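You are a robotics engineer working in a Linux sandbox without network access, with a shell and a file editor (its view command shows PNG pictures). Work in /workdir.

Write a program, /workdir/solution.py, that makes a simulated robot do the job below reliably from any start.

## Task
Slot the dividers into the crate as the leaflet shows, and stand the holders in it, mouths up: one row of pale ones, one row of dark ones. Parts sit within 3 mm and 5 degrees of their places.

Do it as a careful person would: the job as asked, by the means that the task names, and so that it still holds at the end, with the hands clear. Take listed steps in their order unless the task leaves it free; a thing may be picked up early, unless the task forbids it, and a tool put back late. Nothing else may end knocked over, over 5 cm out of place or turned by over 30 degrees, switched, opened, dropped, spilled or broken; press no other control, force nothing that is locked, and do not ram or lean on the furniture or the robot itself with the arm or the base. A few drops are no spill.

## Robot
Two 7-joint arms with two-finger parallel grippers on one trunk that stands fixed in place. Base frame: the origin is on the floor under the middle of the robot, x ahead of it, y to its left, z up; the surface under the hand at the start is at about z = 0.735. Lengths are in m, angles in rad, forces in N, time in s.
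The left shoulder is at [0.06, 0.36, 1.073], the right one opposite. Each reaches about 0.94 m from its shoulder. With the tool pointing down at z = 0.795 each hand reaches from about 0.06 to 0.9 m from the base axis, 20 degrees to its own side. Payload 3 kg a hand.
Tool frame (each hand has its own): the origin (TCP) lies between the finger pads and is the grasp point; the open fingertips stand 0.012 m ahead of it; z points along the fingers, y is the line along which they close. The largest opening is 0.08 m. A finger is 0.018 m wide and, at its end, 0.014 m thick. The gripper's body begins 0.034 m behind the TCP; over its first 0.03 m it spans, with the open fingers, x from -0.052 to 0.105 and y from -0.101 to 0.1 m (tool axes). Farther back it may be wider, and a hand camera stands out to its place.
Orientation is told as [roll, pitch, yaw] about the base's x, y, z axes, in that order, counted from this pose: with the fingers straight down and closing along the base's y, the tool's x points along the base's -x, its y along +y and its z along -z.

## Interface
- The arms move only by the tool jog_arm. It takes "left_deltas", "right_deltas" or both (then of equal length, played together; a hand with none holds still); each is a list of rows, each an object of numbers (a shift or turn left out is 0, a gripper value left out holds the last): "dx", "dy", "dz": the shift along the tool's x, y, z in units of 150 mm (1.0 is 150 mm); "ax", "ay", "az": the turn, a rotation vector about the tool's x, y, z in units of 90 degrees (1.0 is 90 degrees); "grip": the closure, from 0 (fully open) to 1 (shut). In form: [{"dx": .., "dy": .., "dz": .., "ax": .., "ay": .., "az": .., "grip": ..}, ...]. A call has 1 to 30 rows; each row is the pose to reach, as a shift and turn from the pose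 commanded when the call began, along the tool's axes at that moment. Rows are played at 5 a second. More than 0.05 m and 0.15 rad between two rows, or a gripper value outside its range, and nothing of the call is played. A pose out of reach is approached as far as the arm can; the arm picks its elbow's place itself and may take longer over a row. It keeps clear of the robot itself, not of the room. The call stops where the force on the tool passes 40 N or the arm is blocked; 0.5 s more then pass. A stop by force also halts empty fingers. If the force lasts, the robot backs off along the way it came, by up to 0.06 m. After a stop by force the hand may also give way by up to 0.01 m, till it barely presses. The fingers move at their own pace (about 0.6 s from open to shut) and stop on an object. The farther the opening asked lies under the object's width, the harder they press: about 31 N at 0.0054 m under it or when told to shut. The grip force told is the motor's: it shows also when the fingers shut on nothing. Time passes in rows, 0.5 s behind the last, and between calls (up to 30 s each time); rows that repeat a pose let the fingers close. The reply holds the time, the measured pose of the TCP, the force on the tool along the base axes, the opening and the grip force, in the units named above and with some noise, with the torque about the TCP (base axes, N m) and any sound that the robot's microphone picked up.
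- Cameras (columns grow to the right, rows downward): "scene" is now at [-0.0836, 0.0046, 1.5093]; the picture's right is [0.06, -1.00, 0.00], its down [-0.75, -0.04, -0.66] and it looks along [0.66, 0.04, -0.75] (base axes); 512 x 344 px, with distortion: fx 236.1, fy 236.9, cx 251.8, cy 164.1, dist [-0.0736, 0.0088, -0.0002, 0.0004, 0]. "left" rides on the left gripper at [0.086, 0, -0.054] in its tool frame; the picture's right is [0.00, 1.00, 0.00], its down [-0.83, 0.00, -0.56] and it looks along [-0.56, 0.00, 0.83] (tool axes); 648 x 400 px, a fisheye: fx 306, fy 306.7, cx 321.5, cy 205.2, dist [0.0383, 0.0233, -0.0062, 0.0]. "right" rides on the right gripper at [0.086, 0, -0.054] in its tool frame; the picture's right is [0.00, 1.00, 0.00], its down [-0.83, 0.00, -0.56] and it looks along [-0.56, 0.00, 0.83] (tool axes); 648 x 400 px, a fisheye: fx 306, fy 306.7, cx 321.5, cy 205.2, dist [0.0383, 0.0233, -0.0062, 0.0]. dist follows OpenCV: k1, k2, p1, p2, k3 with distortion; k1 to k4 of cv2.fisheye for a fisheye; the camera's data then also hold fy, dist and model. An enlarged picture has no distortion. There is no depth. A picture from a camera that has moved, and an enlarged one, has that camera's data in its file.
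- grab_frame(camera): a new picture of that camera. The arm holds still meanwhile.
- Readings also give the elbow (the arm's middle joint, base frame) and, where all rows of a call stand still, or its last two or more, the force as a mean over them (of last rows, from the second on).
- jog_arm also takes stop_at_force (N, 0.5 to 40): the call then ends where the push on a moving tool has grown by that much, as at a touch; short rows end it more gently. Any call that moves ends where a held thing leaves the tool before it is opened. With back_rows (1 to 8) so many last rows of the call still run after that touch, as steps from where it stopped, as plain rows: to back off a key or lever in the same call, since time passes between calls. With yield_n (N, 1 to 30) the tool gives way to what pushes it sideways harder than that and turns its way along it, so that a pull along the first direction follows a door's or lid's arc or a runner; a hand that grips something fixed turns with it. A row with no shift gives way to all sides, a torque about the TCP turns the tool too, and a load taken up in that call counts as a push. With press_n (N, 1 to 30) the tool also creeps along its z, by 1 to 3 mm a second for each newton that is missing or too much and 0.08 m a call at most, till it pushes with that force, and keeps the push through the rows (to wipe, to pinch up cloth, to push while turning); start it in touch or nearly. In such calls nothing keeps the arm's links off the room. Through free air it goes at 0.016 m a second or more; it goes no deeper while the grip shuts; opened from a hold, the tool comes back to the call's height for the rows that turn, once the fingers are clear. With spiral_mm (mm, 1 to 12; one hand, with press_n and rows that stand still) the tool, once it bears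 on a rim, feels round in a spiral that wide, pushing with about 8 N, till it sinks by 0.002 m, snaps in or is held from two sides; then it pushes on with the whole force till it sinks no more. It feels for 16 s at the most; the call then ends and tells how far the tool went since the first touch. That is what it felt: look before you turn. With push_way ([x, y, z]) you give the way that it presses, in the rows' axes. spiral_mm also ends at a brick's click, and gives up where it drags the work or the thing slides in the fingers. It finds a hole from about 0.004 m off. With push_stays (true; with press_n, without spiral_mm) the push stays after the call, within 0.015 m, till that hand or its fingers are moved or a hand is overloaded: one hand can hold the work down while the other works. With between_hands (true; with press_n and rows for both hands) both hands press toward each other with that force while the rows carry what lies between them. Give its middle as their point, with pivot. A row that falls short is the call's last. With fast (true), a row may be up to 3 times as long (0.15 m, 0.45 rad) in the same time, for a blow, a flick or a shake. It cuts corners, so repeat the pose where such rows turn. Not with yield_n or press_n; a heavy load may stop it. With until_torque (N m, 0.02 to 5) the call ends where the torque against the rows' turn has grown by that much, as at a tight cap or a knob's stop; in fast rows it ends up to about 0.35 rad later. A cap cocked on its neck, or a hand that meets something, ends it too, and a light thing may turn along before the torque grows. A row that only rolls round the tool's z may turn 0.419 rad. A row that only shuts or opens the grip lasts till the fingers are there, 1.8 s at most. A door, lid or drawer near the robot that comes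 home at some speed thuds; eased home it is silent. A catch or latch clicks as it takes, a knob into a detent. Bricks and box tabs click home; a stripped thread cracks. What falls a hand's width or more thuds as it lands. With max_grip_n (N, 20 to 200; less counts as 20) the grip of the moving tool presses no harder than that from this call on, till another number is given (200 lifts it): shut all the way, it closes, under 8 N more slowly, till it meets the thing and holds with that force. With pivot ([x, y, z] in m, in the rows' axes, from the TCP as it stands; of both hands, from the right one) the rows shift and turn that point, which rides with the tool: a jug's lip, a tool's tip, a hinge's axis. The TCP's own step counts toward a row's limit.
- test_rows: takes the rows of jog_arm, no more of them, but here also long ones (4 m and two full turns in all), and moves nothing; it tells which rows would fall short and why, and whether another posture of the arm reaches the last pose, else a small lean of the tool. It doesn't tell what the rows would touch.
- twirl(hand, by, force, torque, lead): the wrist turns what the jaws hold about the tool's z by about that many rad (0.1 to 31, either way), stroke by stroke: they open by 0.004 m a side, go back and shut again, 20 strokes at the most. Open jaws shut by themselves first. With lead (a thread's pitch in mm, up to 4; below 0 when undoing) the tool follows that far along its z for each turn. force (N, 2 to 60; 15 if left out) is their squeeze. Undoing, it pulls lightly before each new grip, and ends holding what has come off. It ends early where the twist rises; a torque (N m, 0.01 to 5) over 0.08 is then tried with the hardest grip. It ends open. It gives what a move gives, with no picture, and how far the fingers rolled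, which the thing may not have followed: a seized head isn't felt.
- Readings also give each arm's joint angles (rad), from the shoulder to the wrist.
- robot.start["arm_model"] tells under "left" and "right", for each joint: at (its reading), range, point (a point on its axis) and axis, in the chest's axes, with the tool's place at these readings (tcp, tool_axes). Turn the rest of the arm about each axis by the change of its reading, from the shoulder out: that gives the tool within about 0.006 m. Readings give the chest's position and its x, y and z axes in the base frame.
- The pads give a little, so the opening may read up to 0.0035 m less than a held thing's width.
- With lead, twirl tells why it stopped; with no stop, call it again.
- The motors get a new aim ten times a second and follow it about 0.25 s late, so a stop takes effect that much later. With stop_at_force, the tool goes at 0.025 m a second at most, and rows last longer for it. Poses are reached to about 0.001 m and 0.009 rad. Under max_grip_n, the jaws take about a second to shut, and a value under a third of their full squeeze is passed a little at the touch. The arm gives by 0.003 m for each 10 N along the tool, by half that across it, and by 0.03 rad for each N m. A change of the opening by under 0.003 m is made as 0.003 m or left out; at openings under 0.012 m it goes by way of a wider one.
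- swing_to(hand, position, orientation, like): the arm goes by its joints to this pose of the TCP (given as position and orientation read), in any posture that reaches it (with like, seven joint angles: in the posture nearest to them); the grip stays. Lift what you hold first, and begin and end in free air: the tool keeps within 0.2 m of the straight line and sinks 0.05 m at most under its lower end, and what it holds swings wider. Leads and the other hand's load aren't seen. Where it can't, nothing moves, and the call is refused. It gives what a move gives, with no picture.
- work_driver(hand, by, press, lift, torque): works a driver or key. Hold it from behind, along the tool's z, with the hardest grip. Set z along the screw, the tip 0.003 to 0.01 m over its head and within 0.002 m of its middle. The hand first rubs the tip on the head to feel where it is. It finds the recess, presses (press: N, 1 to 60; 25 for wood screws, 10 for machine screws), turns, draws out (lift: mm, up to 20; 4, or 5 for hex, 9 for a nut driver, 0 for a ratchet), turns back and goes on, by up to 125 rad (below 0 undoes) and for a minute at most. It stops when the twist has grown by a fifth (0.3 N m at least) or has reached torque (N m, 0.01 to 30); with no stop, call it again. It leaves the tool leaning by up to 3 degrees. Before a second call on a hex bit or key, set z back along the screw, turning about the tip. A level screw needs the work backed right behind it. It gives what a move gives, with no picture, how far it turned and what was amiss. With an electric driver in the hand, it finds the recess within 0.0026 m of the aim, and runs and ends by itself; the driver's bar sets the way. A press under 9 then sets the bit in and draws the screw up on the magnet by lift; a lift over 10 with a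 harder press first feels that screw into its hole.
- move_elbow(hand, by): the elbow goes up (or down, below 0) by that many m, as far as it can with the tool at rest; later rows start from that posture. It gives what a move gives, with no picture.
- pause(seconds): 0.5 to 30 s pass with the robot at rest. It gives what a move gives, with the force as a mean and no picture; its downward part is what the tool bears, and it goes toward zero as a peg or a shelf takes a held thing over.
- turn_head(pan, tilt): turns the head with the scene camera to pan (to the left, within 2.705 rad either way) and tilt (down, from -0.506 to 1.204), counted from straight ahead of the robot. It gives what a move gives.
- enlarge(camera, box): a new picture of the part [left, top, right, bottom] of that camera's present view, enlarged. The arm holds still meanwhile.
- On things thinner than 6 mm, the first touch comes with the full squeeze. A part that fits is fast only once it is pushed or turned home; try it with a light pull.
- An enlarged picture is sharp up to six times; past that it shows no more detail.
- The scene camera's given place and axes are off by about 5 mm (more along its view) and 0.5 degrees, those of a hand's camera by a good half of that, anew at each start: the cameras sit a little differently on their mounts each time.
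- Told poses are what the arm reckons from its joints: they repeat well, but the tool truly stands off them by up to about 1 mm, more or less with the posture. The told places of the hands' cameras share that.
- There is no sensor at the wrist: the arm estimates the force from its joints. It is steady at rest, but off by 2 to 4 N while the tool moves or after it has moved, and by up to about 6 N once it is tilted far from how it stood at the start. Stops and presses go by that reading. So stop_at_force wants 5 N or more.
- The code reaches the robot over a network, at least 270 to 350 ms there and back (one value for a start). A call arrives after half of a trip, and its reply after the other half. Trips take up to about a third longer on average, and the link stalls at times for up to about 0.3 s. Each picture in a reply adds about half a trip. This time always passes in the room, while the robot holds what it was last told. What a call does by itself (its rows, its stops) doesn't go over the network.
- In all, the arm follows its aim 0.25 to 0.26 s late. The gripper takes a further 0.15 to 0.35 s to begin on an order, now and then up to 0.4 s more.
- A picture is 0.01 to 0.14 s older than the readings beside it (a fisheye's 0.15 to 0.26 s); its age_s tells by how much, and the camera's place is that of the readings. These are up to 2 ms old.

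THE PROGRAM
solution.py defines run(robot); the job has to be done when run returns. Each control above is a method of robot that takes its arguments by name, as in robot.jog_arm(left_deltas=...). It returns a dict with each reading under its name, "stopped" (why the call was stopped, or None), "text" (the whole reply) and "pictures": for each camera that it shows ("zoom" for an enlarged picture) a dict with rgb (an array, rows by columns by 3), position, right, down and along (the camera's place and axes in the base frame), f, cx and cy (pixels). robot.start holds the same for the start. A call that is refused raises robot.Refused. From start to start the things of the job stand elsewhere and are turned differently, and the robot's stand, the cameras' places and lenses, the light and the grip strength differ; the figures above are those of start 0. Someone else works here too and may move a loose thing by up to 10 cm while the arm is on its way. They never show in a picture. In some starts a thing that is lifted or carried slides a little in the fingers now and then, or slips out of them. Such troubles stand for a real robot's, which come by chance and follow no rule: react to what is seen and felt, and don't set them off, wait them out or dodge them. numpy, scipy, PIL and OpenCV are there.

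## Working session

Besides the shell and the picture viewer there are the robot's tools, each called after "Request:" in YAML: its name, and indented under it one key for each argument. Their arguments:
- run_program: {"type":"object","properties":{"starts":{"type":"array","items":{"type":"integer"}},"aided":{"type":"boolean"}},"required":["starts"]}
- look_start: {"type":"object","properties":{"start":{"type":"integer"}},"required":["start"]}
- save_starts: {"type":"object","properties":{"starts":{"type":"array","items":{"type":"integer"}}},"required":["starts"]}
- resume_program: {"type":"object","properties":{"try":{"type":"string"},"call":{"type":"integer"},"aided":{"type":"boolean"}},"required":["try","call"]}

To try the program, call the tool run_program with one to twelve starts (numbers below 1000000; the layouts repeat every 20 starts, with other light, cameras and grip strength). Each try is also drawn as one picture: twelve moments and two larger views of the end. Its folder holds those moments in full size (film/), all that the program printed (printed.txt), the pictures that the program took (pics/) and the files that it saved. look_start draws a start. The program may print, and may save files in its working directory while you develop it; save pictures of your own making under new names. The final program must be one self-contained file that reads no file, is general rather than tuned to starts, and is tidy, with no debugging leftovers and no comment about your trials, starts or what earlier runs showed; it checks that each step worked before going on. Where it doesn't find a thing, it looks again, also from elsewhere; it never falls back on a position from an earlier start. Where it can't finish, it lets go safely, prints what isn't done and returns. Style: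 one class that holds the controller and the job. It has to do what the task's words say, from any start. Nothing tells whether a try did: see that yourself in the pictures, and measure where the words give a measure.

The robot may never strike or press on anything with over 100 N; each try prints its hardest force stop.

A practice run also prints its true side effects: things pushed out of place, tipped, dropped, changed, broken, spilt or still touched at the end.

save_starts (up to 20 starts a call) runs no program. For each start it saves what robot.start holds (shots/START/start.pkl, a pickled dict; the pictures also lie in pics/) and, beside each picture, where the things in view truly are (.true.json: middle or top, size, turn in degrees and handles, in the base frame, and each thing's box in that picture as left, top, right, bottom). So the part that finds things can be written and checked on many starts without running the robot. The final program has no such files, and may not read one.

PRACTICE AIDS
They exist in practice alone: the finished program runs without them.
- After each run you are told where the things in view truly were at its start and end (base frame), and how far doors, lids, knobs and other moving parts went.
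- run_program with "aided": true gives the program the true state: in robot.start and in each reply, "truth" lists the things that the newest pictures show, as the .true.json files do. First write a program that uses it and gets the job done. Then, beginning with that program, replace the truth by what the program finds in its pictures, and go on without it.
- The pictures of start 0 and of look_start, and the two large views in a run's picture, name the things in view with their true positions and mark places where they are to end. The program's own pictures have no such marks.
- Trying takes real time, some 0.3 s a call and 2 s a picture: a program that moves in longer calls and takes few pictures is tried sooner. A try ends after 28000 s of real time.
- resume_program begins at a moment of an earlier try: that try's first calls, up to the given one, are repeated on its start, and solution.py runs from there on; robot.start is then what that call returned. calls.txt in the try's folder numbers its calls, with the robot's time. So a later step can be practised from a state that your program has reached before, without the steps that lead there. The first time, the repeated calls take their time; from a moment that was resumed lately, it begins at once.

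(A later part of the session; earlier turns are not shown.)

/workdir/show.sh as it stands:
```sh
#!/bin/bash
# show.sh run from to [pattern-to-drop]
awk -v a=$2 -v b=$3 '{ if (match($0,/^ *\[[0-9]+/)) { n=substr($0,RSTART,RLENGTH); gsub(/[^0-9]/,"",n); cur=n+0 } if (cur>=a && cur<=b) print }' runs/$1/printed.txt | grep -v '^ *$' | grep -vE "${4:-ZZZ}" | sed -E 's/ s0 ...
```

```bash
cd /workdir && W=170 ./show.sh 029_start75 514 533 "fits|\] crate" | head -12; cat make_final.py; python3 make_final.py; python3 lint.py; sed -n 1,330p solution.py
```

```text
[514] set down m[-2.5,3.6,0.4,1.2,1.7,-2.9]
[517] update dark(0.415,0.379,0.794 y-135.0 l0.0 s0.69) 0.55 m[2.3,3.6,0.1,0.0,0.0,-27.5]
[520] plan dark(0.416,0.375,0.794 y-136.6 l0.0 s0.69) left 1.6614 grip[[0.0,-31.0,100.0] z[0.0,0.05,-1.0] w5 sk0.0]
[522] update dark(0.416,0.375,0.794 y-136.6 l0.0 s0.69) 0.46 m[1.2,0.1,0.2,-0.1,0.0,41.9]
[532] standing dark(0.418,0.378,0.794 y44.7 l0.0 s0.75)
import re,ast
s=''.join(open(f'/workdir/src/{n}.py').read() for n in ('a_geom','b_vision','c_job'))
tree=ast.parse(s); drop=set()
for n in ast.walk(tree):
    if isinstance(n,ast.Expr) and isinstance(n.value,ast.Call) and getattr(n.value.func,'attr','')=='trace': drop|=set(range(n.lineno,n.end_lineno+1))
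    if isinstance(n,ast.FunctionDef) and n.name=='trace': drop|=set(range(n.lineno,n.end_lineno+2))
s=''.join(l for k,l in enumerate(s.splitlines(True),1) if k not in drop).rstrip()+'\n'
assert 'trace' not in s
open('/workdir/solution.py','w').write(s); compile(s,'s','exec'); print(len(s.splitlines()),'lines, longest',max(map(len,s.splitlines())))
1874 lines, longest 119
unused def __init__
[] False
"""Slots the dividers into the crate and stands the holders in it.

Things are found by matching their outlines in the pictures, and measured by fitting wire
models to the pictures' edges. Poses are 4 x 4 matrices in the base frame; lengths are in m.
"""
from contextlib import suppress
from functools import lru_cache, partial
from itertools import product
from types import SimpleNamespace as Record

import cv2
import numpy as np
from scipy.spatial.transform import Rotation

TABLE = 0.735
CRATE_X, CRATE_Y, CRATE_H = 0.161, 0.085, 0.070      # half length, half width, height
CRATE_WALL, CRATE_FLOOR = 0.012, 0.008
PITCH, SLOT = 0.076, 0.007                           # spacing of the cells, width of a groove
LONG, SHORT, BOARD_T, BOARD_H = 0.305, 0.153, 0.006, 0.058
RACK_FLOOR = 0.008
MOUTH, FOOT, HOLDER_H = 0.0347, 0.0289, 0.1175       # a holder's half widths and its height
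HOLDER_WALL, RIM_SAG = 0.005, 0.0056
TAPER = (MOUTH - FOOT) / HOLDER_H
LEAFLET_X, LEAFLET_Y, LEAFLET_H = 0.21, 0.096, 0.265
MAX_OPENING, FINGERTIP = 0.08, 0.012
GRAZE = 0.004                                        # floors are taken as so much lower: fingertips may touch them
TOOL_DOWN = np.diag([-1.0, 1.0, -1.0])
UP = np.array([0.0, 0.0, 1.0])
NO_SOLIDS = np.zeros((0, 8, 3))


# ---------------------------------------------------------------------------------- geometry

def frame(position=(0, 0, 0), axes=np.eye(3)):
    pose = np.eye(4)
    pose[:3, :3], pose[:3, 3] = axes, position
    return pose


def turn(vector):
    return cv2.Rodrigues(np.array(vector, float))[0]


def upright(x, y, z, yaw=0.0):
    return frame((x, y, z), turn((0, 0, yaw)))


def turned(x, y, z):
    return frame(axes=turn((x, y, z)))


def twist(values):
    """The pose of three shifts and a rotation vector."""
    return frame(values[:3], turn(values[3:]))


def untwist(pose):
    return np.r_[pose[:3, 3], Rotation.from_matrix(pose[:3, :3]).as_rotvec()]


def inverse(pose):
    return frame(-pose[:3, :3].T @ pose[:3, 3], pose[:3, :3].T)


def carry(pose, points):
    return np.asarray(points, float) @ pose[:3, :3].T + pose[:3, 3]


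def heading(pose):
    return np.arctan2(pose[1, 0], pose[0, 0])


def lean(pose):
    return np.arccos(np.clip(pose[2, 2], -1, 1))


def wrap(angle, period=2 * np.pi):
    return (angle + period / 2) % period - period / 2


def block(x, y, z, x_top=None, y_top=None):
    """The eight corners of a box, or of a prism whose top differs from its bottom."""
    levels = ((x, y, z[0]), (x_top or x, y_top or y, z[1]))
    return np.array([(xs[i], ys[j], level) for xs, ys, level in levels
                     for i in (0, 1) for j in (0, 1)], float)


def faces(solids):
    """Outward normals and offsets of the six faces of each eight-cornered solid."""
    quads = solids[:, [[0, 1, 3, 2], [4, 5, 7, 6], [0, 1, 5, 4],
                       [2, 3, 7, 6], [0, 2, 6, 4], [1, 3, 7, 5]]]
    normals = np.cross(quads[:, :, 2] - quads[:, :, 0], quads[:, :, 3] - quads[:, :, 1])
    normals /= np.linalg.norm(normals, axis=-1, keepdims=True)
    middles = quads.mean(2)
    outward = ((middles - solids.mean(1)[:, None]) * normals).sum(-1)
    normals *= np.sign(outward)[..., None]
    return normals, (normals * middles).sum(-1)


def hidden(points, eye, solids, slack=0.0004):
    """Which points have a solid between them and the eye."""
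    result = np.zeros(len(points), bool)
    if not len(solids) or not len(points):
        return result
    rays = eye - points
    for normals, offsets in zip(*faces(solids)):
        room = (offsets - slack)[:, None] - normals @ points.T
        rate = normals @ rays.T
        reach = room / np.where(np.abs(rate) < 1e-9, 1e-9, rate)
        enter = np.where(rate <= -1e-9, reach, 0).max(0)
        leave = np.where(rate > -1e-9, reach, 1).min(0)
        result |= np.maximum(enter, 0) < np.minimum(leave, 1)
    return result


def distances(points, solids):
    """For each point a lower bound of how far it stays outside the solids, 0.2 at the most."""
    near = ((solids.min(1) < points.max(0) + 0.1) & (solids.max(1) > points.min(0) - 0.1)).all(1)
    result = np.full(len(points), 0.2)
    for normals, offsets in zip(*faces(solids[near])):
        result = np.minimum(result, (normals @ points.T - offsets[:, None]).max(0))
    return result


def skin(solids, step):
    """Points all over the faces of the solids."""
    points = []
    for corners in solids:
        counts = [int(np.linalg.norm(corners[k] - corners[0]) / step) + 2 for k in (4, 2, 1)]
        grid = np.stack(np.meshgrid(*[np.linspace(0, 1, n) for n in counts]), -1).reshape(-1, 3)
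        grid = grid[((grid == 0) | (grid == 1)).any(1)]
        bits = np.array([(k >> 2 & 1, k >> 1 & 1, k & 1) for k in range(8)])
        points.append(np.where(bits, grid[:, None], 1 - grid[:, None]).prod(-1) @ corners)
    return np.vstack(points)


# ------------------------------------------------------------------------------- wire models

def wire_model(lines, solids, hull, step):
    """Samples polylines, given as (corners, is part of the top outline), every `step`."""
    points, ways, spans, top = [], [], [], []
    for corners, is_top in lines:
        corners = np.array(corners, float)
        for a, b in zip(corners[:-1], corners[1:]):
            length = np.linalg.norm(b - a)
            count = max(1, round(length / step))
            points += [a + (b - a) * (k + 0.5) / count for k in range(count)]
            ways += [(b - a) / length] * count
            spans += [length / count] * count
            top += [is_top] * count
    solids, hull = (np.reshape(boxes, (-1, 8, 3)) for boxes in (solids, hull))
    return Record(points=np.array(points), ways=np.array(ways), spans=np.array(spans),
                  top=np.array(top), solids=solids, hull=hull)


def turned_copies(lines, solids, count):
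    """The lines and solids, repeated evenly round the z axis."""
    turns = [upright(0, 0, 0, 2 * np.pi * k / count) for k in range(count)]
    return ([(carry(t, corners), top) for t in turns for corners, top in lines],
            [carry(t, solid) for t in turns for solid in solids])


def crate_model():
    """Origin under the middle, x along the length."""
    x, y, h, floor = CRATE_X, CRATE_Y, CRATE_H, CRATE_FLOOR
    xi, yi, gap = x - CRATE_WALL, y - CRATE_WALL, SLOT / 2 + 0.002
    lines = [([(-x, y, h), (x, y, h), (x, -y, h)], True),
             ([(-x, y, 0), (x, y, 0), (x, -y, 0)], False)]
    lines += [([(x, s * y, 0), (x, s * y, h)], False) for s in (-1, 1)]
    stops = [-xi - gap, -PITCH, 0, PITCH, xi + gap]
    for z in (floor, h):
        lines += [([(a + gap, yi, z), (b - gap, yi, z)], z == h) for a, b in zip(stops, stops[1:])]
        lines += [([(xi, s * gap, z), (xi, s * yi, z)], z == h) for s in (-1, 1)]
    for side in (-SLOT / 2, SLOT / 2):
        lines += [([(g + side, yi, floor + 0.004), (g + side, yi, h - 0.004)], False)
                  for g in stops[1:-1]]
        lines.append(([(xi, side, floor + 0.004), (xi, side, h - 0.004)], False))
    solids = [block((-x, x), (yi, y), (0, h)), block((xi, x), (-y, y), (0, h)),
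              block((0, x), (-y, y), (0, floor)),
              block((x, x + 0.014), (-0.048, 0.048), (h - 0.024, h - 0.008))]
    lines, solids = turned_copies(lines, solids, 2)
    return wire_model(lines, solids, solids, 0.004)


def divider_model(length, slots, slots_up):
    """Origin under the middle, x along the length."""
    x, y, h, gap, bevel = length / 2, BOARD_T / 2, BOARD_H, 0.0033, 0.002
    cut, whole, inner = (h, 0, h - bevel) if slots_up else (0, h, bevel)
    stops = [-x - gap, *slots, x + gap]
    teeth = [(a + gap, b - gap) for a, b in zip(stops, stops[1:])]
    sides = [g + s * gap for g in slots for s in (-1, 1)]
    lines = [([(x, s * y, bevel), (x, s * y, h)], False) for s in (-1, 1)]
    lines.append(([(-x, y, whole), (x, y, whole)], not slots_up))
    lines += [([(a + bevel, y, cut), (b - bevel, y, cut)], slots_up) for a, b in teeth]
    lines += [([(side, y, h / 2), (side, y, inner)], False) for side in sides]
    crossings = [(x, h), (x, bevel)] + [(side, z) for side in sides[1::2] for z in (inner, h / 2)]
    lines += [([(at, t, z) for t in np.linspace(-0.0022, 0.0022, 5)], z == h) for at, z in crossings]
    lines, _ = turned_copies(lines, [], 2)
    solids = [block((-x, x), (-y, y), sorted((whole, h / 2)))]
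    solids += [block(tooth, (-y, y), sorted((h / 2 + 0.01 * (whole - cut), inner))) for tooth in teeth]
    solids += [block((a + bevel, b - bevel), (-y, y), (0, h)) for a, b in teeth]
    return wire_model(lines, solids, [block((-x, x), (-y, y), (0, h))], 0.003)


def half_width(z):
    """Half the outer width of a holder at this height over its foot."""
    return FOOT + TAPER * z


def holder_model():
    """Origin under the middle of the foot, a wall facing along each of x and y."""
    h, low, flat = HOLDER_H, HOLDER_H - RIM_SAG, 0.013
    lines = [([(FOOT, FOOT, 0), (MOUTH, MOUTH, h)], False),
             ([(-FOOT, FOOT, 0), (-0.015, FOOT, 0)], False),
             ([(0.015, FOOT, 0), (FOOT, FOOT, 0)], False),
             ([(-0.012, half_width(0.008), 0.008), (0.012, half_width(0.008), 0.008)], False)]
    for inset in (0, HOLDER_WALL):
        a, b = MOUTH - inset, half_width(low) - inset
        lines.append(([(-a, a, h), (-flat, b, low), (flat, b, low), (a, a, h)], True))
    w = half_width(low)
    solids = [block((-FOOT, FOOT), (FOOT - HOLDER_WALL, FOOT), (0, low),
                    (-w, w), (w - HOLDER_WALL, w))]
    for s in (-1, 1):
        solids.append(block((s * flat, s * w), (w - HOLDER_WALL, w), (low, h),
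                            (s * (MOUTH - 0.003), s * MOUTH), (MOUTH - HOLDER_WALL, MOUTH)))
    lines, solids = turned_copies(lines, solids, 4)
    solids.append(block((-FOOT, FOOT), (-FOOT, FOOT), (0.008, 0.014)))
    hull = [block((-FOOT, FOOT), (-FOOT, FOOT), (0, h), (-MOUTH, MOUTH), (-MOUTH, MOUTH))]
    return wire_model(lines, solids, hull, 0.003)


def leaflet_model():
    """A tent card: origin under its middle, x along the ridge, the printed side toward -y."""
    x, y, h, ridge = LEAFLET_X, LEAFLET_Y, LEAFLET_H, 0.04
    lines = [([(-x, ridge, h), (x, ridge, h)], True), ([(-x, -y, 0), (x, -y, 0)], True)]
    lines += [([(s * x, -y, 0), (s * x, ridge, h)], False) for s in (-1, 1)]
    solids = [block((-x, x), (-y, y), (0, h), (-x, x), (ridge - 0.001, ridge + 0.001))]
    return wire_model(lines, solids, solids, 0.008)


def rack_model(post):
    """A divider's share of its rack, in the divider's frame; `post` is where the posts stand."""
    base = block((-post - 0.022, post + 0.022), (-0.0235, 0.0235), (-RACK_FLOOR, -GRAZE))
    posts = [block((x - 0.012, x + 0.012), (y - 0.0053, y + 0.0053), (0, 0.018))
             for x in (-post, post) for y in (-0.0092, 0.0092)]
    lines = [(corners[[4, 5, 7, 6, 4]], True) for corners in posts]
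    lines += [(base[[0, 1, 3, 2, 0]] + z * UP, False) for z in (0, RACK_FLOOR)]
    return wire_model(lines, [base, *posts], [base, *posts], 0.003)


def pad_model(side):
    """The outline of a finger's dark pad as the hand's camera sees it; origin on its face."""
    x, inner, outer, tip, root = 0.0096, side * 0.0035, side * 0.0087, 0.0082, -0.0058
    corners = [(x, inner, tip), (x, outer, tip), (x, outer, root), (-x, outer, root), (-x, inner, root)]
    return wire_model([(corners, False)], [], [], 0.002)


def hand_solids(opening):
    """Fingers, body, camera and wrist in the tool frame."""
    solids = [block((-0.032, 0.032), (-0.103, 0.103), (-0.110, -0.035)),
              block((-0.053, -0.030), (-0.020, 0.020), (-0.080, -0.036)),
              block((0.068, 0.106), (-0.018, 0.018), (-0.080, -0.036)),
              block((-0.060, 0.075), (-0.100, 0.100), (-0.260, -0.105))]
    for s in (-1, 1):
        pad = (s * opening / 2, s * (opening / 2 + 0.014))
        root = (s * (opening / 2 + 0.008), s * (opening / 2 + 0.027))
        solids += [block((-0.0095, 0.0095), pad, (-0.010, FINGERTIP)),
                   block((-0.011, 0.011), root, (-0.035, -0.010), None, pad)]
    return np.array(solids)


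@lru_cache(None)
def hand_skin(opening):
    solids = hand_solids(opening)
    return np.vstack([skin(solids[:4], 0.015), skin(solids[4:], 0.006)])


def beam(a, b, radius):
    """A square bar from a to b, long enough to cover round ends."""
    way = (b - a) / np.linalg.norm(b - a)
    side = np.cross(way, np.eye(3)[np.abs(way).argmin()])
    side /= np.linalg.norm(side)
    reach = (-radius, np.linalg.norm(b - a) + radius)
    return carry(frame(a, np.c_[side, np.cross(way, side), way]),
                 block((-radius, radius), (-radius, radius), reach))


def middle(model):
    return model.hull.reshape(-1, 3).mean(0)


def joined(model, part, pose):
    """The model with a part fixed to it."""
    return Record(points=np.vstack([model.points, carry(pose, part.points)]),
                  ways=np.vstack([model.ways, part.ways @ pose[:3, :3].T]),
                  spans=np.r_[model.spans, part.spans], top=np.r_[model.top, part.top],
                  solids=np.vstack([model.solids, carry(pose, part.solids)]),
                  hull=np.vstack([model.hull, carry(pose, part.hull)]))


MODELS = {"crate": crate_model(), "leaflet": leaflet_model(),
          "long": divider_model(LONG, (-PITCH, 0, PITCH), True), "long rack": rack_model(0.110),
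          "short": divider_model(SHORT, (0,), False), "short rack": rack_model(0.045),
          "pale": holder_model(), "dark": holder_model()}
PADS = {side: pad_model(side) for side in (-1, 1)}
TABLE_TOP = block((0.1, 1.3), (-1, 1), (TABLE - 0.2, TABLE - GRAZE))


# ------------------------------------------------------------------------------------ vision

def told_pose(picture):
    axes = np.c_[picture["right"], picture["down"], picture["along"]]
    return frame(picture["position"], Rotation.from_matrix(axes).as_matrix())


def make_view(camera, picture, error):
    """A picture ready for measuring. `error` holds the camera's mounting error as a twist."""
    image = cv2.GaussianBlur(picture["rgb"].astype(np.float32), (0, 0), 0.8)
    image *= 100 / max(np.median(image), 20)
    lit = np.ones(image.shape[:2], np.uint8)
    if picture.get("model") == "fisheye":
        rows, columns = np.indices(lit.shape)
        lit[np.hypot(columns - picture["cx"], rows - picture["cy"]) > 1.1 * picture["f"]] = 0
    lit[:3], lit[-3:], lit[:, :3], lit[:, -3:] = 0, 0, 0, 0
    return Record(camera=camera, lens=picture, told=told_pose(picture), error=error, image=image, lit=lit,
                  du=cv2.Scharr(image, -1, 1, 0) / 32, dv=cv2.Scharr(image, -1, 0, 1) / 32,
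                  hands=NO_SOLIDS, tool=None, opening=None)


def eye_pose(view):
```

```bash
cd /workdir && sed -n 330,665p solution.py
```

```text
def eye_pose(view):
    return view.told @ twist(view.error)


def project(view, points):
    """The pixels at which points of the base frame show."""
    lens = view.lens
    x, y, z = np.moveaxis(carry(inverse(eye_pose(view)), points), -1, 0)
    if lens.get("model") == "fisheye":
        radius = np.hypot(x, y) + 1e-12
        angle = np.minimum(np.arctan2(radius, z), 1.5)
        scale = angle * np.polyval([*lens["dist"][::-1], 1], angle ** 2) / radius
        u, v = x * scale, y * scale
    else:
        z = np.maximum(z, 1e-3)
        u, v = np.clip(x / z, -9, 9), np.clip(y / z, -9, 9)
        if lens.get("model") == "radial":
            k1, k2, p1, p2, k3 = lens["dist"]
            r2 = u * u + v * v
            gain = 1 + r2 * (k1 + r2 * (k2 + r2 * k3))
            u, v = (u * gain + 2 * p1 * u * v + p2 * (r2 + 2 * u * u),
                    v * gain + 2 * p2 * u * v + p1 * (r2 + 2 * v * v))
    return np.stack([u * lens["f"] + lens["cx"], v * lens.get("fy", lens["f"]) + lens["cy"]], -1)


def sample(image, pixels, method=cv2.INTER_LINEAR):
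    flat = pixels.astype(np.float32).reshape(-1, 2)
    grid = np.pad(flat, ((0, 256 - len(flat) % 256), (0, 0))).reshape(-1, 256, 2)
    values = cv2.remap(image, grid, None, method).reshape(-1, *image.shape[2:])
    return values[:len(flat)].reshape(pixels.shape[:-1] + image.shape[2:])


def in_sight(view, points, solids):
    """Which of the points lie in the picture with neither a solid nor a hand before them."""
    eye = eye_pose(view)[:3, 3]
    seen = sample(view.lit, project(view, points), cv2.INTER_NEAREST) > 0
    seen[seen] = ~hidden(points[seen], eye, view.hands, -0.002)
    seen[seen] = ~hidden(points[seen], eye, solids)
    return seen


def hulls(things):
    return np.vstack([NO_SOLIDS, *(carry(thing.pose, thing.model.hull) for thing in things)])


def match_edges(view, model, pose, others, reach):
    """Pairs the model's visible points with picture edges at most `reach` pixels across."""
    points = carry(pose, model.points)
    index = np.flatnonzero(in_sight(view, points, np.vstack([carry(pose, model.solids), others])))
    if not len(index):
        return None
    points = points[index]
    pixels = project(view, points)
    along = project(view, points + 0.001 * model.ways[index] @ pose[:3, :3].T) - pixels
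    length = np.linalg.norm(along, axis=1) + 1e-9
    along /= length[:, None]
    across = along[:, ::-1] * (1, -1)
    steps = np.arange(-reach - 0.5, reach + 0.75, 0.5)
    grid = pixels[:, None] + steps[:, None] * across[:, None]
    du, dv = (sum(sample(d, grid + k * along[:, None]) for k in (-1, 0, 1)) / 3
              for d in (view.du, view.dv))
    normal, tangent = (np.linalg.norm(du * w[:, :1, None] + dv * w[:, 1:, None], axis=-1)
                       for w in (across, along))
    before, here, after = normal[:, :-2], normal[:, 1:-1], normal[:, 2:]
    clean = np.maximum(here - 1.5 * tangent[:, 1:-1], 0) * ((here >= before) & (here > after))
    strength = clean ** 2 / (clean ** 2 + 3.0 ** 2)
    best = (strength * clean ** 0.25 * np.exp(-(steps[1:-1] / reach) ** 2)).argmax(1)
    pick = np.arange(len(best)), best
    bend = np.minimum(before[pick] + after[pick] - 2 * here[pick], -1e-6)
    offset = steps[1:-1][best] + np.clip(0.25 * (before[pick] - after[pick]) / bend, -0.5, 0.5)
    scale = view.lens["f"] / np.linalg.norm(points - view.told[:3, 3], axis=1)
    return Record(index=index, across=across, target=(pixels * across).sum(1) + offset,
                  offset=offset, strength=strength[pick], scale=scale,
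                  share=np.minimum(1, 1000 * length * np.minimum(1 / scale, model.spans[index] / 2)))


def fit_edges(scenes, spread, reaches=(6, 4, 3, 2, 2), start=None):
    """Adjusts values so that models lie on the pictures' edges.

    `scenes(values)` lists (view, model, pose, hiding solids); `spread` tells how far from zero
    each value is expected to lie. Returns the values and their remaining standard errors.
    """
    spread = np.array(spread, float)
    values = np.zeros(len(spread)) if start is None else np.array(start, float)
    hessian = np.diag(spread ** -2)
    for reach in reaches:
        matches = [match_edges(*scene, reach) for scene in scenes(values)]
        found = [m for m in matches if m]
        if not found:
            break

        def misses(trial):
            return np.concatenate([
                (project(view, carry(pose, model.points[m.index])) * m.across).sum(1) - m.target
                for (view, model, pose, _), m in zip(scenes(trial), matches) if m])

        miss = misses(values)
        slopes = np.stack([(misses(values + 1e-5 * axis) - miss) / 1e-5
                           for axis in np.eye(len(values))], 1)
        noise = np.concatenate([np.hypot(0.6, 0.0004 * m.scale) for m in found])
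        trust = np.concatenate([m.strength * m.share for m in found]) / noise ** 2 / 4
        change = np.zeros(len(values))
        for width in (reach / 2, reach / 3, reach / 4, reach / 4):
            weight = trust / (1 + ((miss + slopes @ change) / np.maximum(width, noise)) ** 2) ** 2
            hessian = slopes.T @ (weight[:, None] * slopes) + np.diag(spread ** -2)
            change = -np.linalg.solve(hessian, slopes.T @ (weight * miss) + values / spread ** 2)
        values = values + change
    return values, np.sqrt(np.diag(np.linalg.inv(hessian)))


def agreement(scenes):
    """The share of the visible model edges that the pictures show, and how many are visible."""
    hits = total = 0.0
    for scene in scenes:
        m = match_edges(*scene, 2.5)
        if m:
            tolerance = np.hypot(1.0, 0.0005 * m.scale)
            hits += (m.share * m.strength * np.exp(-(m.offset / tolerance) ** 2 / 2)).sum()
            total += m.share.sum()
    return hits / (total + 5), total


def fit_pose(views, model, pose, others, spread, reaches=(6, 4, 3, 2, 2), pivot=np.eye(4)):
    """Refines a pose; `spread` gives the leeway of its twist about `pivot`, in the pivot's axes.

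    Where the first picture is a hand's, those of other cameras may be off against it a little.
    """
    free = np.flatnonzero(spread)
    back = inverse(pivot)
    first = views[0].camera
    guests = sorted({view.camera for view in views} - {first}) if first != "scene" else []

    def moved(values):
        full = np.zeros(6)
        full[free] = values[:len(free)]
        return pose @ pivot @ twist(full) @ back

    def scenes(values):
        shifts = dict(zip(guests, values[len(free):].reshape(-1, 3)))
        return [(view, model, frame(shifts.get(view.camera, 0)) @ moved(values), others)
                for view in views]

    values, errors = fit_edges(scenes, [*np.array(spread)[free], *[0.0008] * 3 * len(guests)], reaches)
    score, count = agreement(scenes(values))
    return Record(pose=moved(values), score=score, count=count, errors=errors[:len(free)])


def evidence(fit):
    """Ranks rival fits: edges that show count for a fit, and those that are missing against it."""
    return (fit.score - 0.3) * np.sqrt(fit.count)


def edge_map(view, blur):
    """The picture's edge directions as blurred doubled-angle unit vectors."""
    slope = view.du + 1j * view.dv
    field = view.lit * (slope ** 2).sum(-1) / ((np.abs(slope) ** 2).sum(-1) + 3.0 ** 2)
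    return cv2.GaussianBlur(np.dstack([field.real, field.imag]).astype(np.float32), (0, 0), blur)


def scan(view, model, poses, chosen, blur):
    """Rough scores of many poses: how well the chosen model points lie along picture edges."""
    field = edge_map(view, blur)
    ends = np.stack([model.points[chosen], model.points[chosen] + 0.001 * model.ways[chosen]])
    scores = []
    for batch in np.array_split(poses, len(poses) // 200 + 1):
        a, b = (project(view, p @ batch[:, :3, :3].transpose(0, 2, 1) + batch[:, None, :3, 3])
                for p in ends)
        way = (b - a) @ (1, 1j)
        scores.append(-(sample(field, a) @ (1, -1j) * way ** 2 / (np.abs(way) ** 2 + 1e-3)).real.mean(1))
    return np.concatenate(scores)


def edge_field(views, xs, ys, z):
    """Edge directions of the pictures laid onto a level plane, as doubled-angle unit vectors."""
    plane = np.stack([*np.meshgrid(xs, ys), np.full((len(ys), len(xs)), z)], -1)
    total, cover = np.zeros(plane.shape[:2], np.complex64), np.zeros(plane.shape[:2], np.float32)
    for view in views:
        pixels = project(view, plane)
        image = cv2.GaussianBlur(sample(view.image, pixels), (0, 0), 0.6)
        lit = cv2.erode(sample(view.lit, pixels, cv2.INTER_NEAREST), np.ones((3, 3)))
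        slope = (cv2.Scharr(image, -1, 1, 0) + 1j * cv2.Scharr(image, -1, 0, 1)) / 32
        total += lit * (slope ** 2).sum(-1) / ((np.abs(slope) ** 2).sum(-1) + 4.0 ** 2)
        cover += lit
    return total / np.maximum(cover, 1)


def search(views, points, ways, region, yaws, count, step=0.0015, apart=0.03):
    """The best places (score, x, y, yaw) for an outline whose points have fixed heights."""
    margin = int(np.linalg.norm(points[:, :2], axis=1).max() / step) + 2
    xs, ys = (np.arange(a - margin * step, b + margin * step, step) for a, b in region)
    levels = np.round((points[:, 2] - points[:, 2].max()) / 0.005)
    fields = {level: edge_field(views, xs, ys, points[levels == level, 2].mean())
              for level in np.unique(levels)}
    shape = len(ys) - 2 * margin, len(xs) - 2 * margin
    best, best_yaw = np.full(shape, -1, np.float32), np.zeros(shape, np.float32)
    for yaw in yaws:
        spot = (points[:, 0] + 1j * points[:, 1]) * np.exp(1j * yaw) / step + margin * (1 + 1j)
        way = -np.exp(2j * (np.arctan2(ways[:, 1], ways[:, 0]) + yaw))
        score = np.zeros(shape, np.float32)
        for level, field in fields.items():
            stencil = np.zeros((2 * margin + 1, 2 * margin + 1), np.complex64)
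            on = levels == level
            np.add.at(stencil, (np.rint(spot[on].imag).astype(int),
                                np.rint(spot[on].real).astype(int)), way[on])
            score += cv2.matchTemplate(*(np.dstack([a.real, a.imag]).astype(np.float32)
                                         for a in (field, stencil)), cv2.TM_CCORR)
        better = score > best
        best[better], best_yaw[better] = score[better], yaw
    places = []
    for _ in range(count):
        row, column = np.unravel_index(best.argmax(), shape)
        places.append((best[row, column] / len(points), xs[column + margin], ys[row + margin],
                       best_yaw[row, column]))
        cv2.circle(best, (int(column), int(row)), int(apart / step), -1, -1)
    return [place for place in places if place[0] > 0]


def unexplained(view, things):
    """The view without the edges of these things and without the leaflet's print."""
    lit = view.lit.copy()
    for thing in things:
        printed = thing.kind == "leaflet"
        points = carry(thing.pose, skin(thing.model.hull, 0.008) if printed else thing.model.points)
        points = points[in_sight(view, points, np.vstack([carry(thing.pose, thing.model.solids),
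                                                          hulls(t for t in things if t is not thing)]))]
        sizes = view.lens["f"] * (0.012 if printed else 0.0025) / np.linalg.norm(points - view.told[:3, 3], axis=1)
        for (u, v), size in zip(np.rint(project(view, points)), np.ceil(sizes)):
            cv2.circle(lit, (int(u), int(v)), int(size), 0, -1)
    return Record(**{**vars(view), "lit": lit})


def edge_volume(views, points, solids):
    """For each point in space a quadratic form: how well the pictures show an edge through it
    that runs in a given direction. A point that doesn't show gets a middling value."""
    forms, cover = np.zeros((len(points), 3, 3), np.float32), np.zeros(len(points), np.float32)
    for view in views:
        index = np.flatnonzero(in_sight(view, points, solids))
        pixels = project(view, points[index])
        ways = np.stack([(project(view, points[index] + 0.001 * axis) - pixels) @ (1, 1j)
                         for axis in np.eye(3)], 1)
        ways /= np.linalg.norm(ways, axis=1, keepdims=True) / np.sqrt(2)
        blur = 0.0025 * view.lens["f"] / np.linalg.norm(points.mean(0) - view.told[:3, 3])
        edges = sample(edge_map(view, blur), pixels) @ (1, -1j)
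        forms[index] -= (edges[:, None, None] * ways[:, :, None] * ways[:, None]).real
        cover[index] += 1
    unseen = np.maximum(len(views) / 2 - cover, 0)[:, None]
    return (forms.reshape(-1, 9) + 0.12 * unseen * np.eye(3).ravel()) / (cover[:, None] + unseen)


def tumbles(model):
    """Orientations that cover all the ways in which a fallen part may lie."""
    size = np.ptp(model.hull[0], axis=0)
    count = int(4 * np.pi * (size.max() / 0.022) ** 2)
    heights = np.linspace(-1, 1, count)
    if size[2] > size[0]:
        base, rolls = np.eye(3), np.arange(0, 90, 15)
    else:
        base, rolls = turn((0, -np.pi / 2, 0)), np.arange(0, 180, 15)
        heights = heights[(heights >= 0) & (heights < 0.14 / size[0])]
    return [turn((0, 0, 2.39996 * k)) @ turn((0, np.arccos(height), 0)) @ turn((0, 0, roll)) @ base
            for k, height in enumerate(heights) for roll in np.radians(rolls)]


def search_space(views, model, centre, things, count, span=0.17, step=0.005):
    """The best rough poses, in any orientation, of a part that rests among things near `centre`."""
    offsets, solids = model.points - middle(model), hulls(things)
    margin = int(np.linalg.norm(offsets, axis=1).max() / step) + 1
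    corner = np.array([centre[0] - span, centre[1] - span, TABLE + 0.003])
    inner = np.array([2 * span / step, 2 * span / step, 0.165 / step], int)
    forms = np.zeros((9, *(inner + 2 * margin)), np.float32)
    room = np.full(inner + 2 * margin, 100, np.int8)           # mm to the nearest thing
    grid = corner[:2] + step * (np.indices(room.shape[:2]).reshape(2, -1).T - margin)
    for k in range(room.shape[2]):
        layer = np.c_[grid, np.full(len(grid), corner[2] + step * (k - margin))]
        depth = np.minimum(distances(layer, solids), layer[:, 2] - TABLE)
        room[:, :, k] = np.clip(1000 * depth, -100, 100).reshape(room.shape[:2])
        if -step < layer[0, 2] - TABLE < 0.22:
            forms[..., k] = edge_volume(views, layer, solids).T.reshape(forms.shape[:3])
    shell = skin(model.hull, 0.016) - middle(model)
    core = np.unique(shell - np.clip(shell, -0.009, 0.009), axis=0)
    depth = 1000 * min(0.009, np.ptp(shell, axis=0).min() / 2)
    spaced = np.diff(np.cumsum(model.spans) // 0.009, prepend=0) > 0
    points, offsets, axis = model.points[spaced], offsets[spaced], np.abs(model.ways[spaced]).argmax(1)

    def windows(points, axes):
        return [tuple(slice(a, a + n) for a, n in zip(cell, inner))
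                for cell in np.rint(points @ axes.T / step).astype(int) + margin]

    found = []
    for axes in tumbles(model):
        eyes = [(view.told[:3, 3] - (*centre[:2], TABLE)) @ axes + middle(model) for view in views[:3]]
        shown = np.mean([~hidden(points, eye, model.solids) for eye in eyes], 0) > 0.5
        volumes = np.tensordot(np.einsum("ik,jk->kij", axes, axes).reshape(3, 9).astype(np.float32), forms, 1)
        score, gap = np.zeros(inner, np.float32), np.full(inner, 100, np.int8)
        for k, window in zip(axis[shown], windows(offsets[shown], axes)):
            score += volumes[k][window]
        for window in windows(core, axes):
            np.minimum(gap, room[window], out=gap)
        score[np.abs(gap - depth) > 9] = -np.inf
        for _ in range(3):
            cell = np.array(np.unravel_index(score.argmax(), inner))
            found.append((score.max() / (shown.sum() + 10), frame(corner + step * cell - axes @ middle(model), axes)))
            score[tuple(slice(max(k - 8, 0), k + 9) for k in cell)] = -np.inf
    poses, boxes = [], np.ones((1, 8, 3))
    for _, pose in sorted(found, key=lambda pair: -pair[0]):
        box = carry(pose, model.hull[0])
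        if np.linalg.norm(boxes[:, :, None] - box, axis=-1).min(1).max(1).min() > 0.012:
            poses.append(pose)
            boxes = np.vstack([boxes, [box]])
        if len(poses) == count:
            break
    return poses


def tone(views, points, solids):
    """The median colour at these points; a picture's median brightness counts as 100."""
    colours = [sample(view.image, project(view, points))[in_sight(view, points, solids)]
               for view in views]
    colours = np.vstack(colours)
    return np.median(colours, 0) if len(colours) else np.zeros(3)


# ------------------------------------------------------------------------ controller and job

HANDS = ("left", "right")
SIDE = {"left": 1, "right": -1}
OTHER = {"left": "right", "right": "left"}
HOLDERS = ("pale", "dark")
COUNTS = {"long": 1, "short": 3, "pale": 4, "dark": 4}        # in the leaflet's order
WORK_AREA = ((0.20, 0.95), (-0.70, 0.75))
SAFE_HEIGHT = HOLDER_H + 0.02                                 # over the crate's floor
SAFE_LEVEL = TABLE + CRATE_FLOOR + SAFE_HEIGHT                # what is carried stays over this
FLAT = (0.01, 0.01, 0, 0, 0, 0.1)                             # leeways of a thing's pose
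NEARLY_FLAT = (0.01, 0.01, 0.0005, 0.002, 0.002, 0.1)
FREE = (0.01, 0.01, 0.01, 0.1, 0.1, 0.1)
IN_FINGERS = (0.002, 0.0005, 0.002, 0.015, 0.02, 0.01)
```

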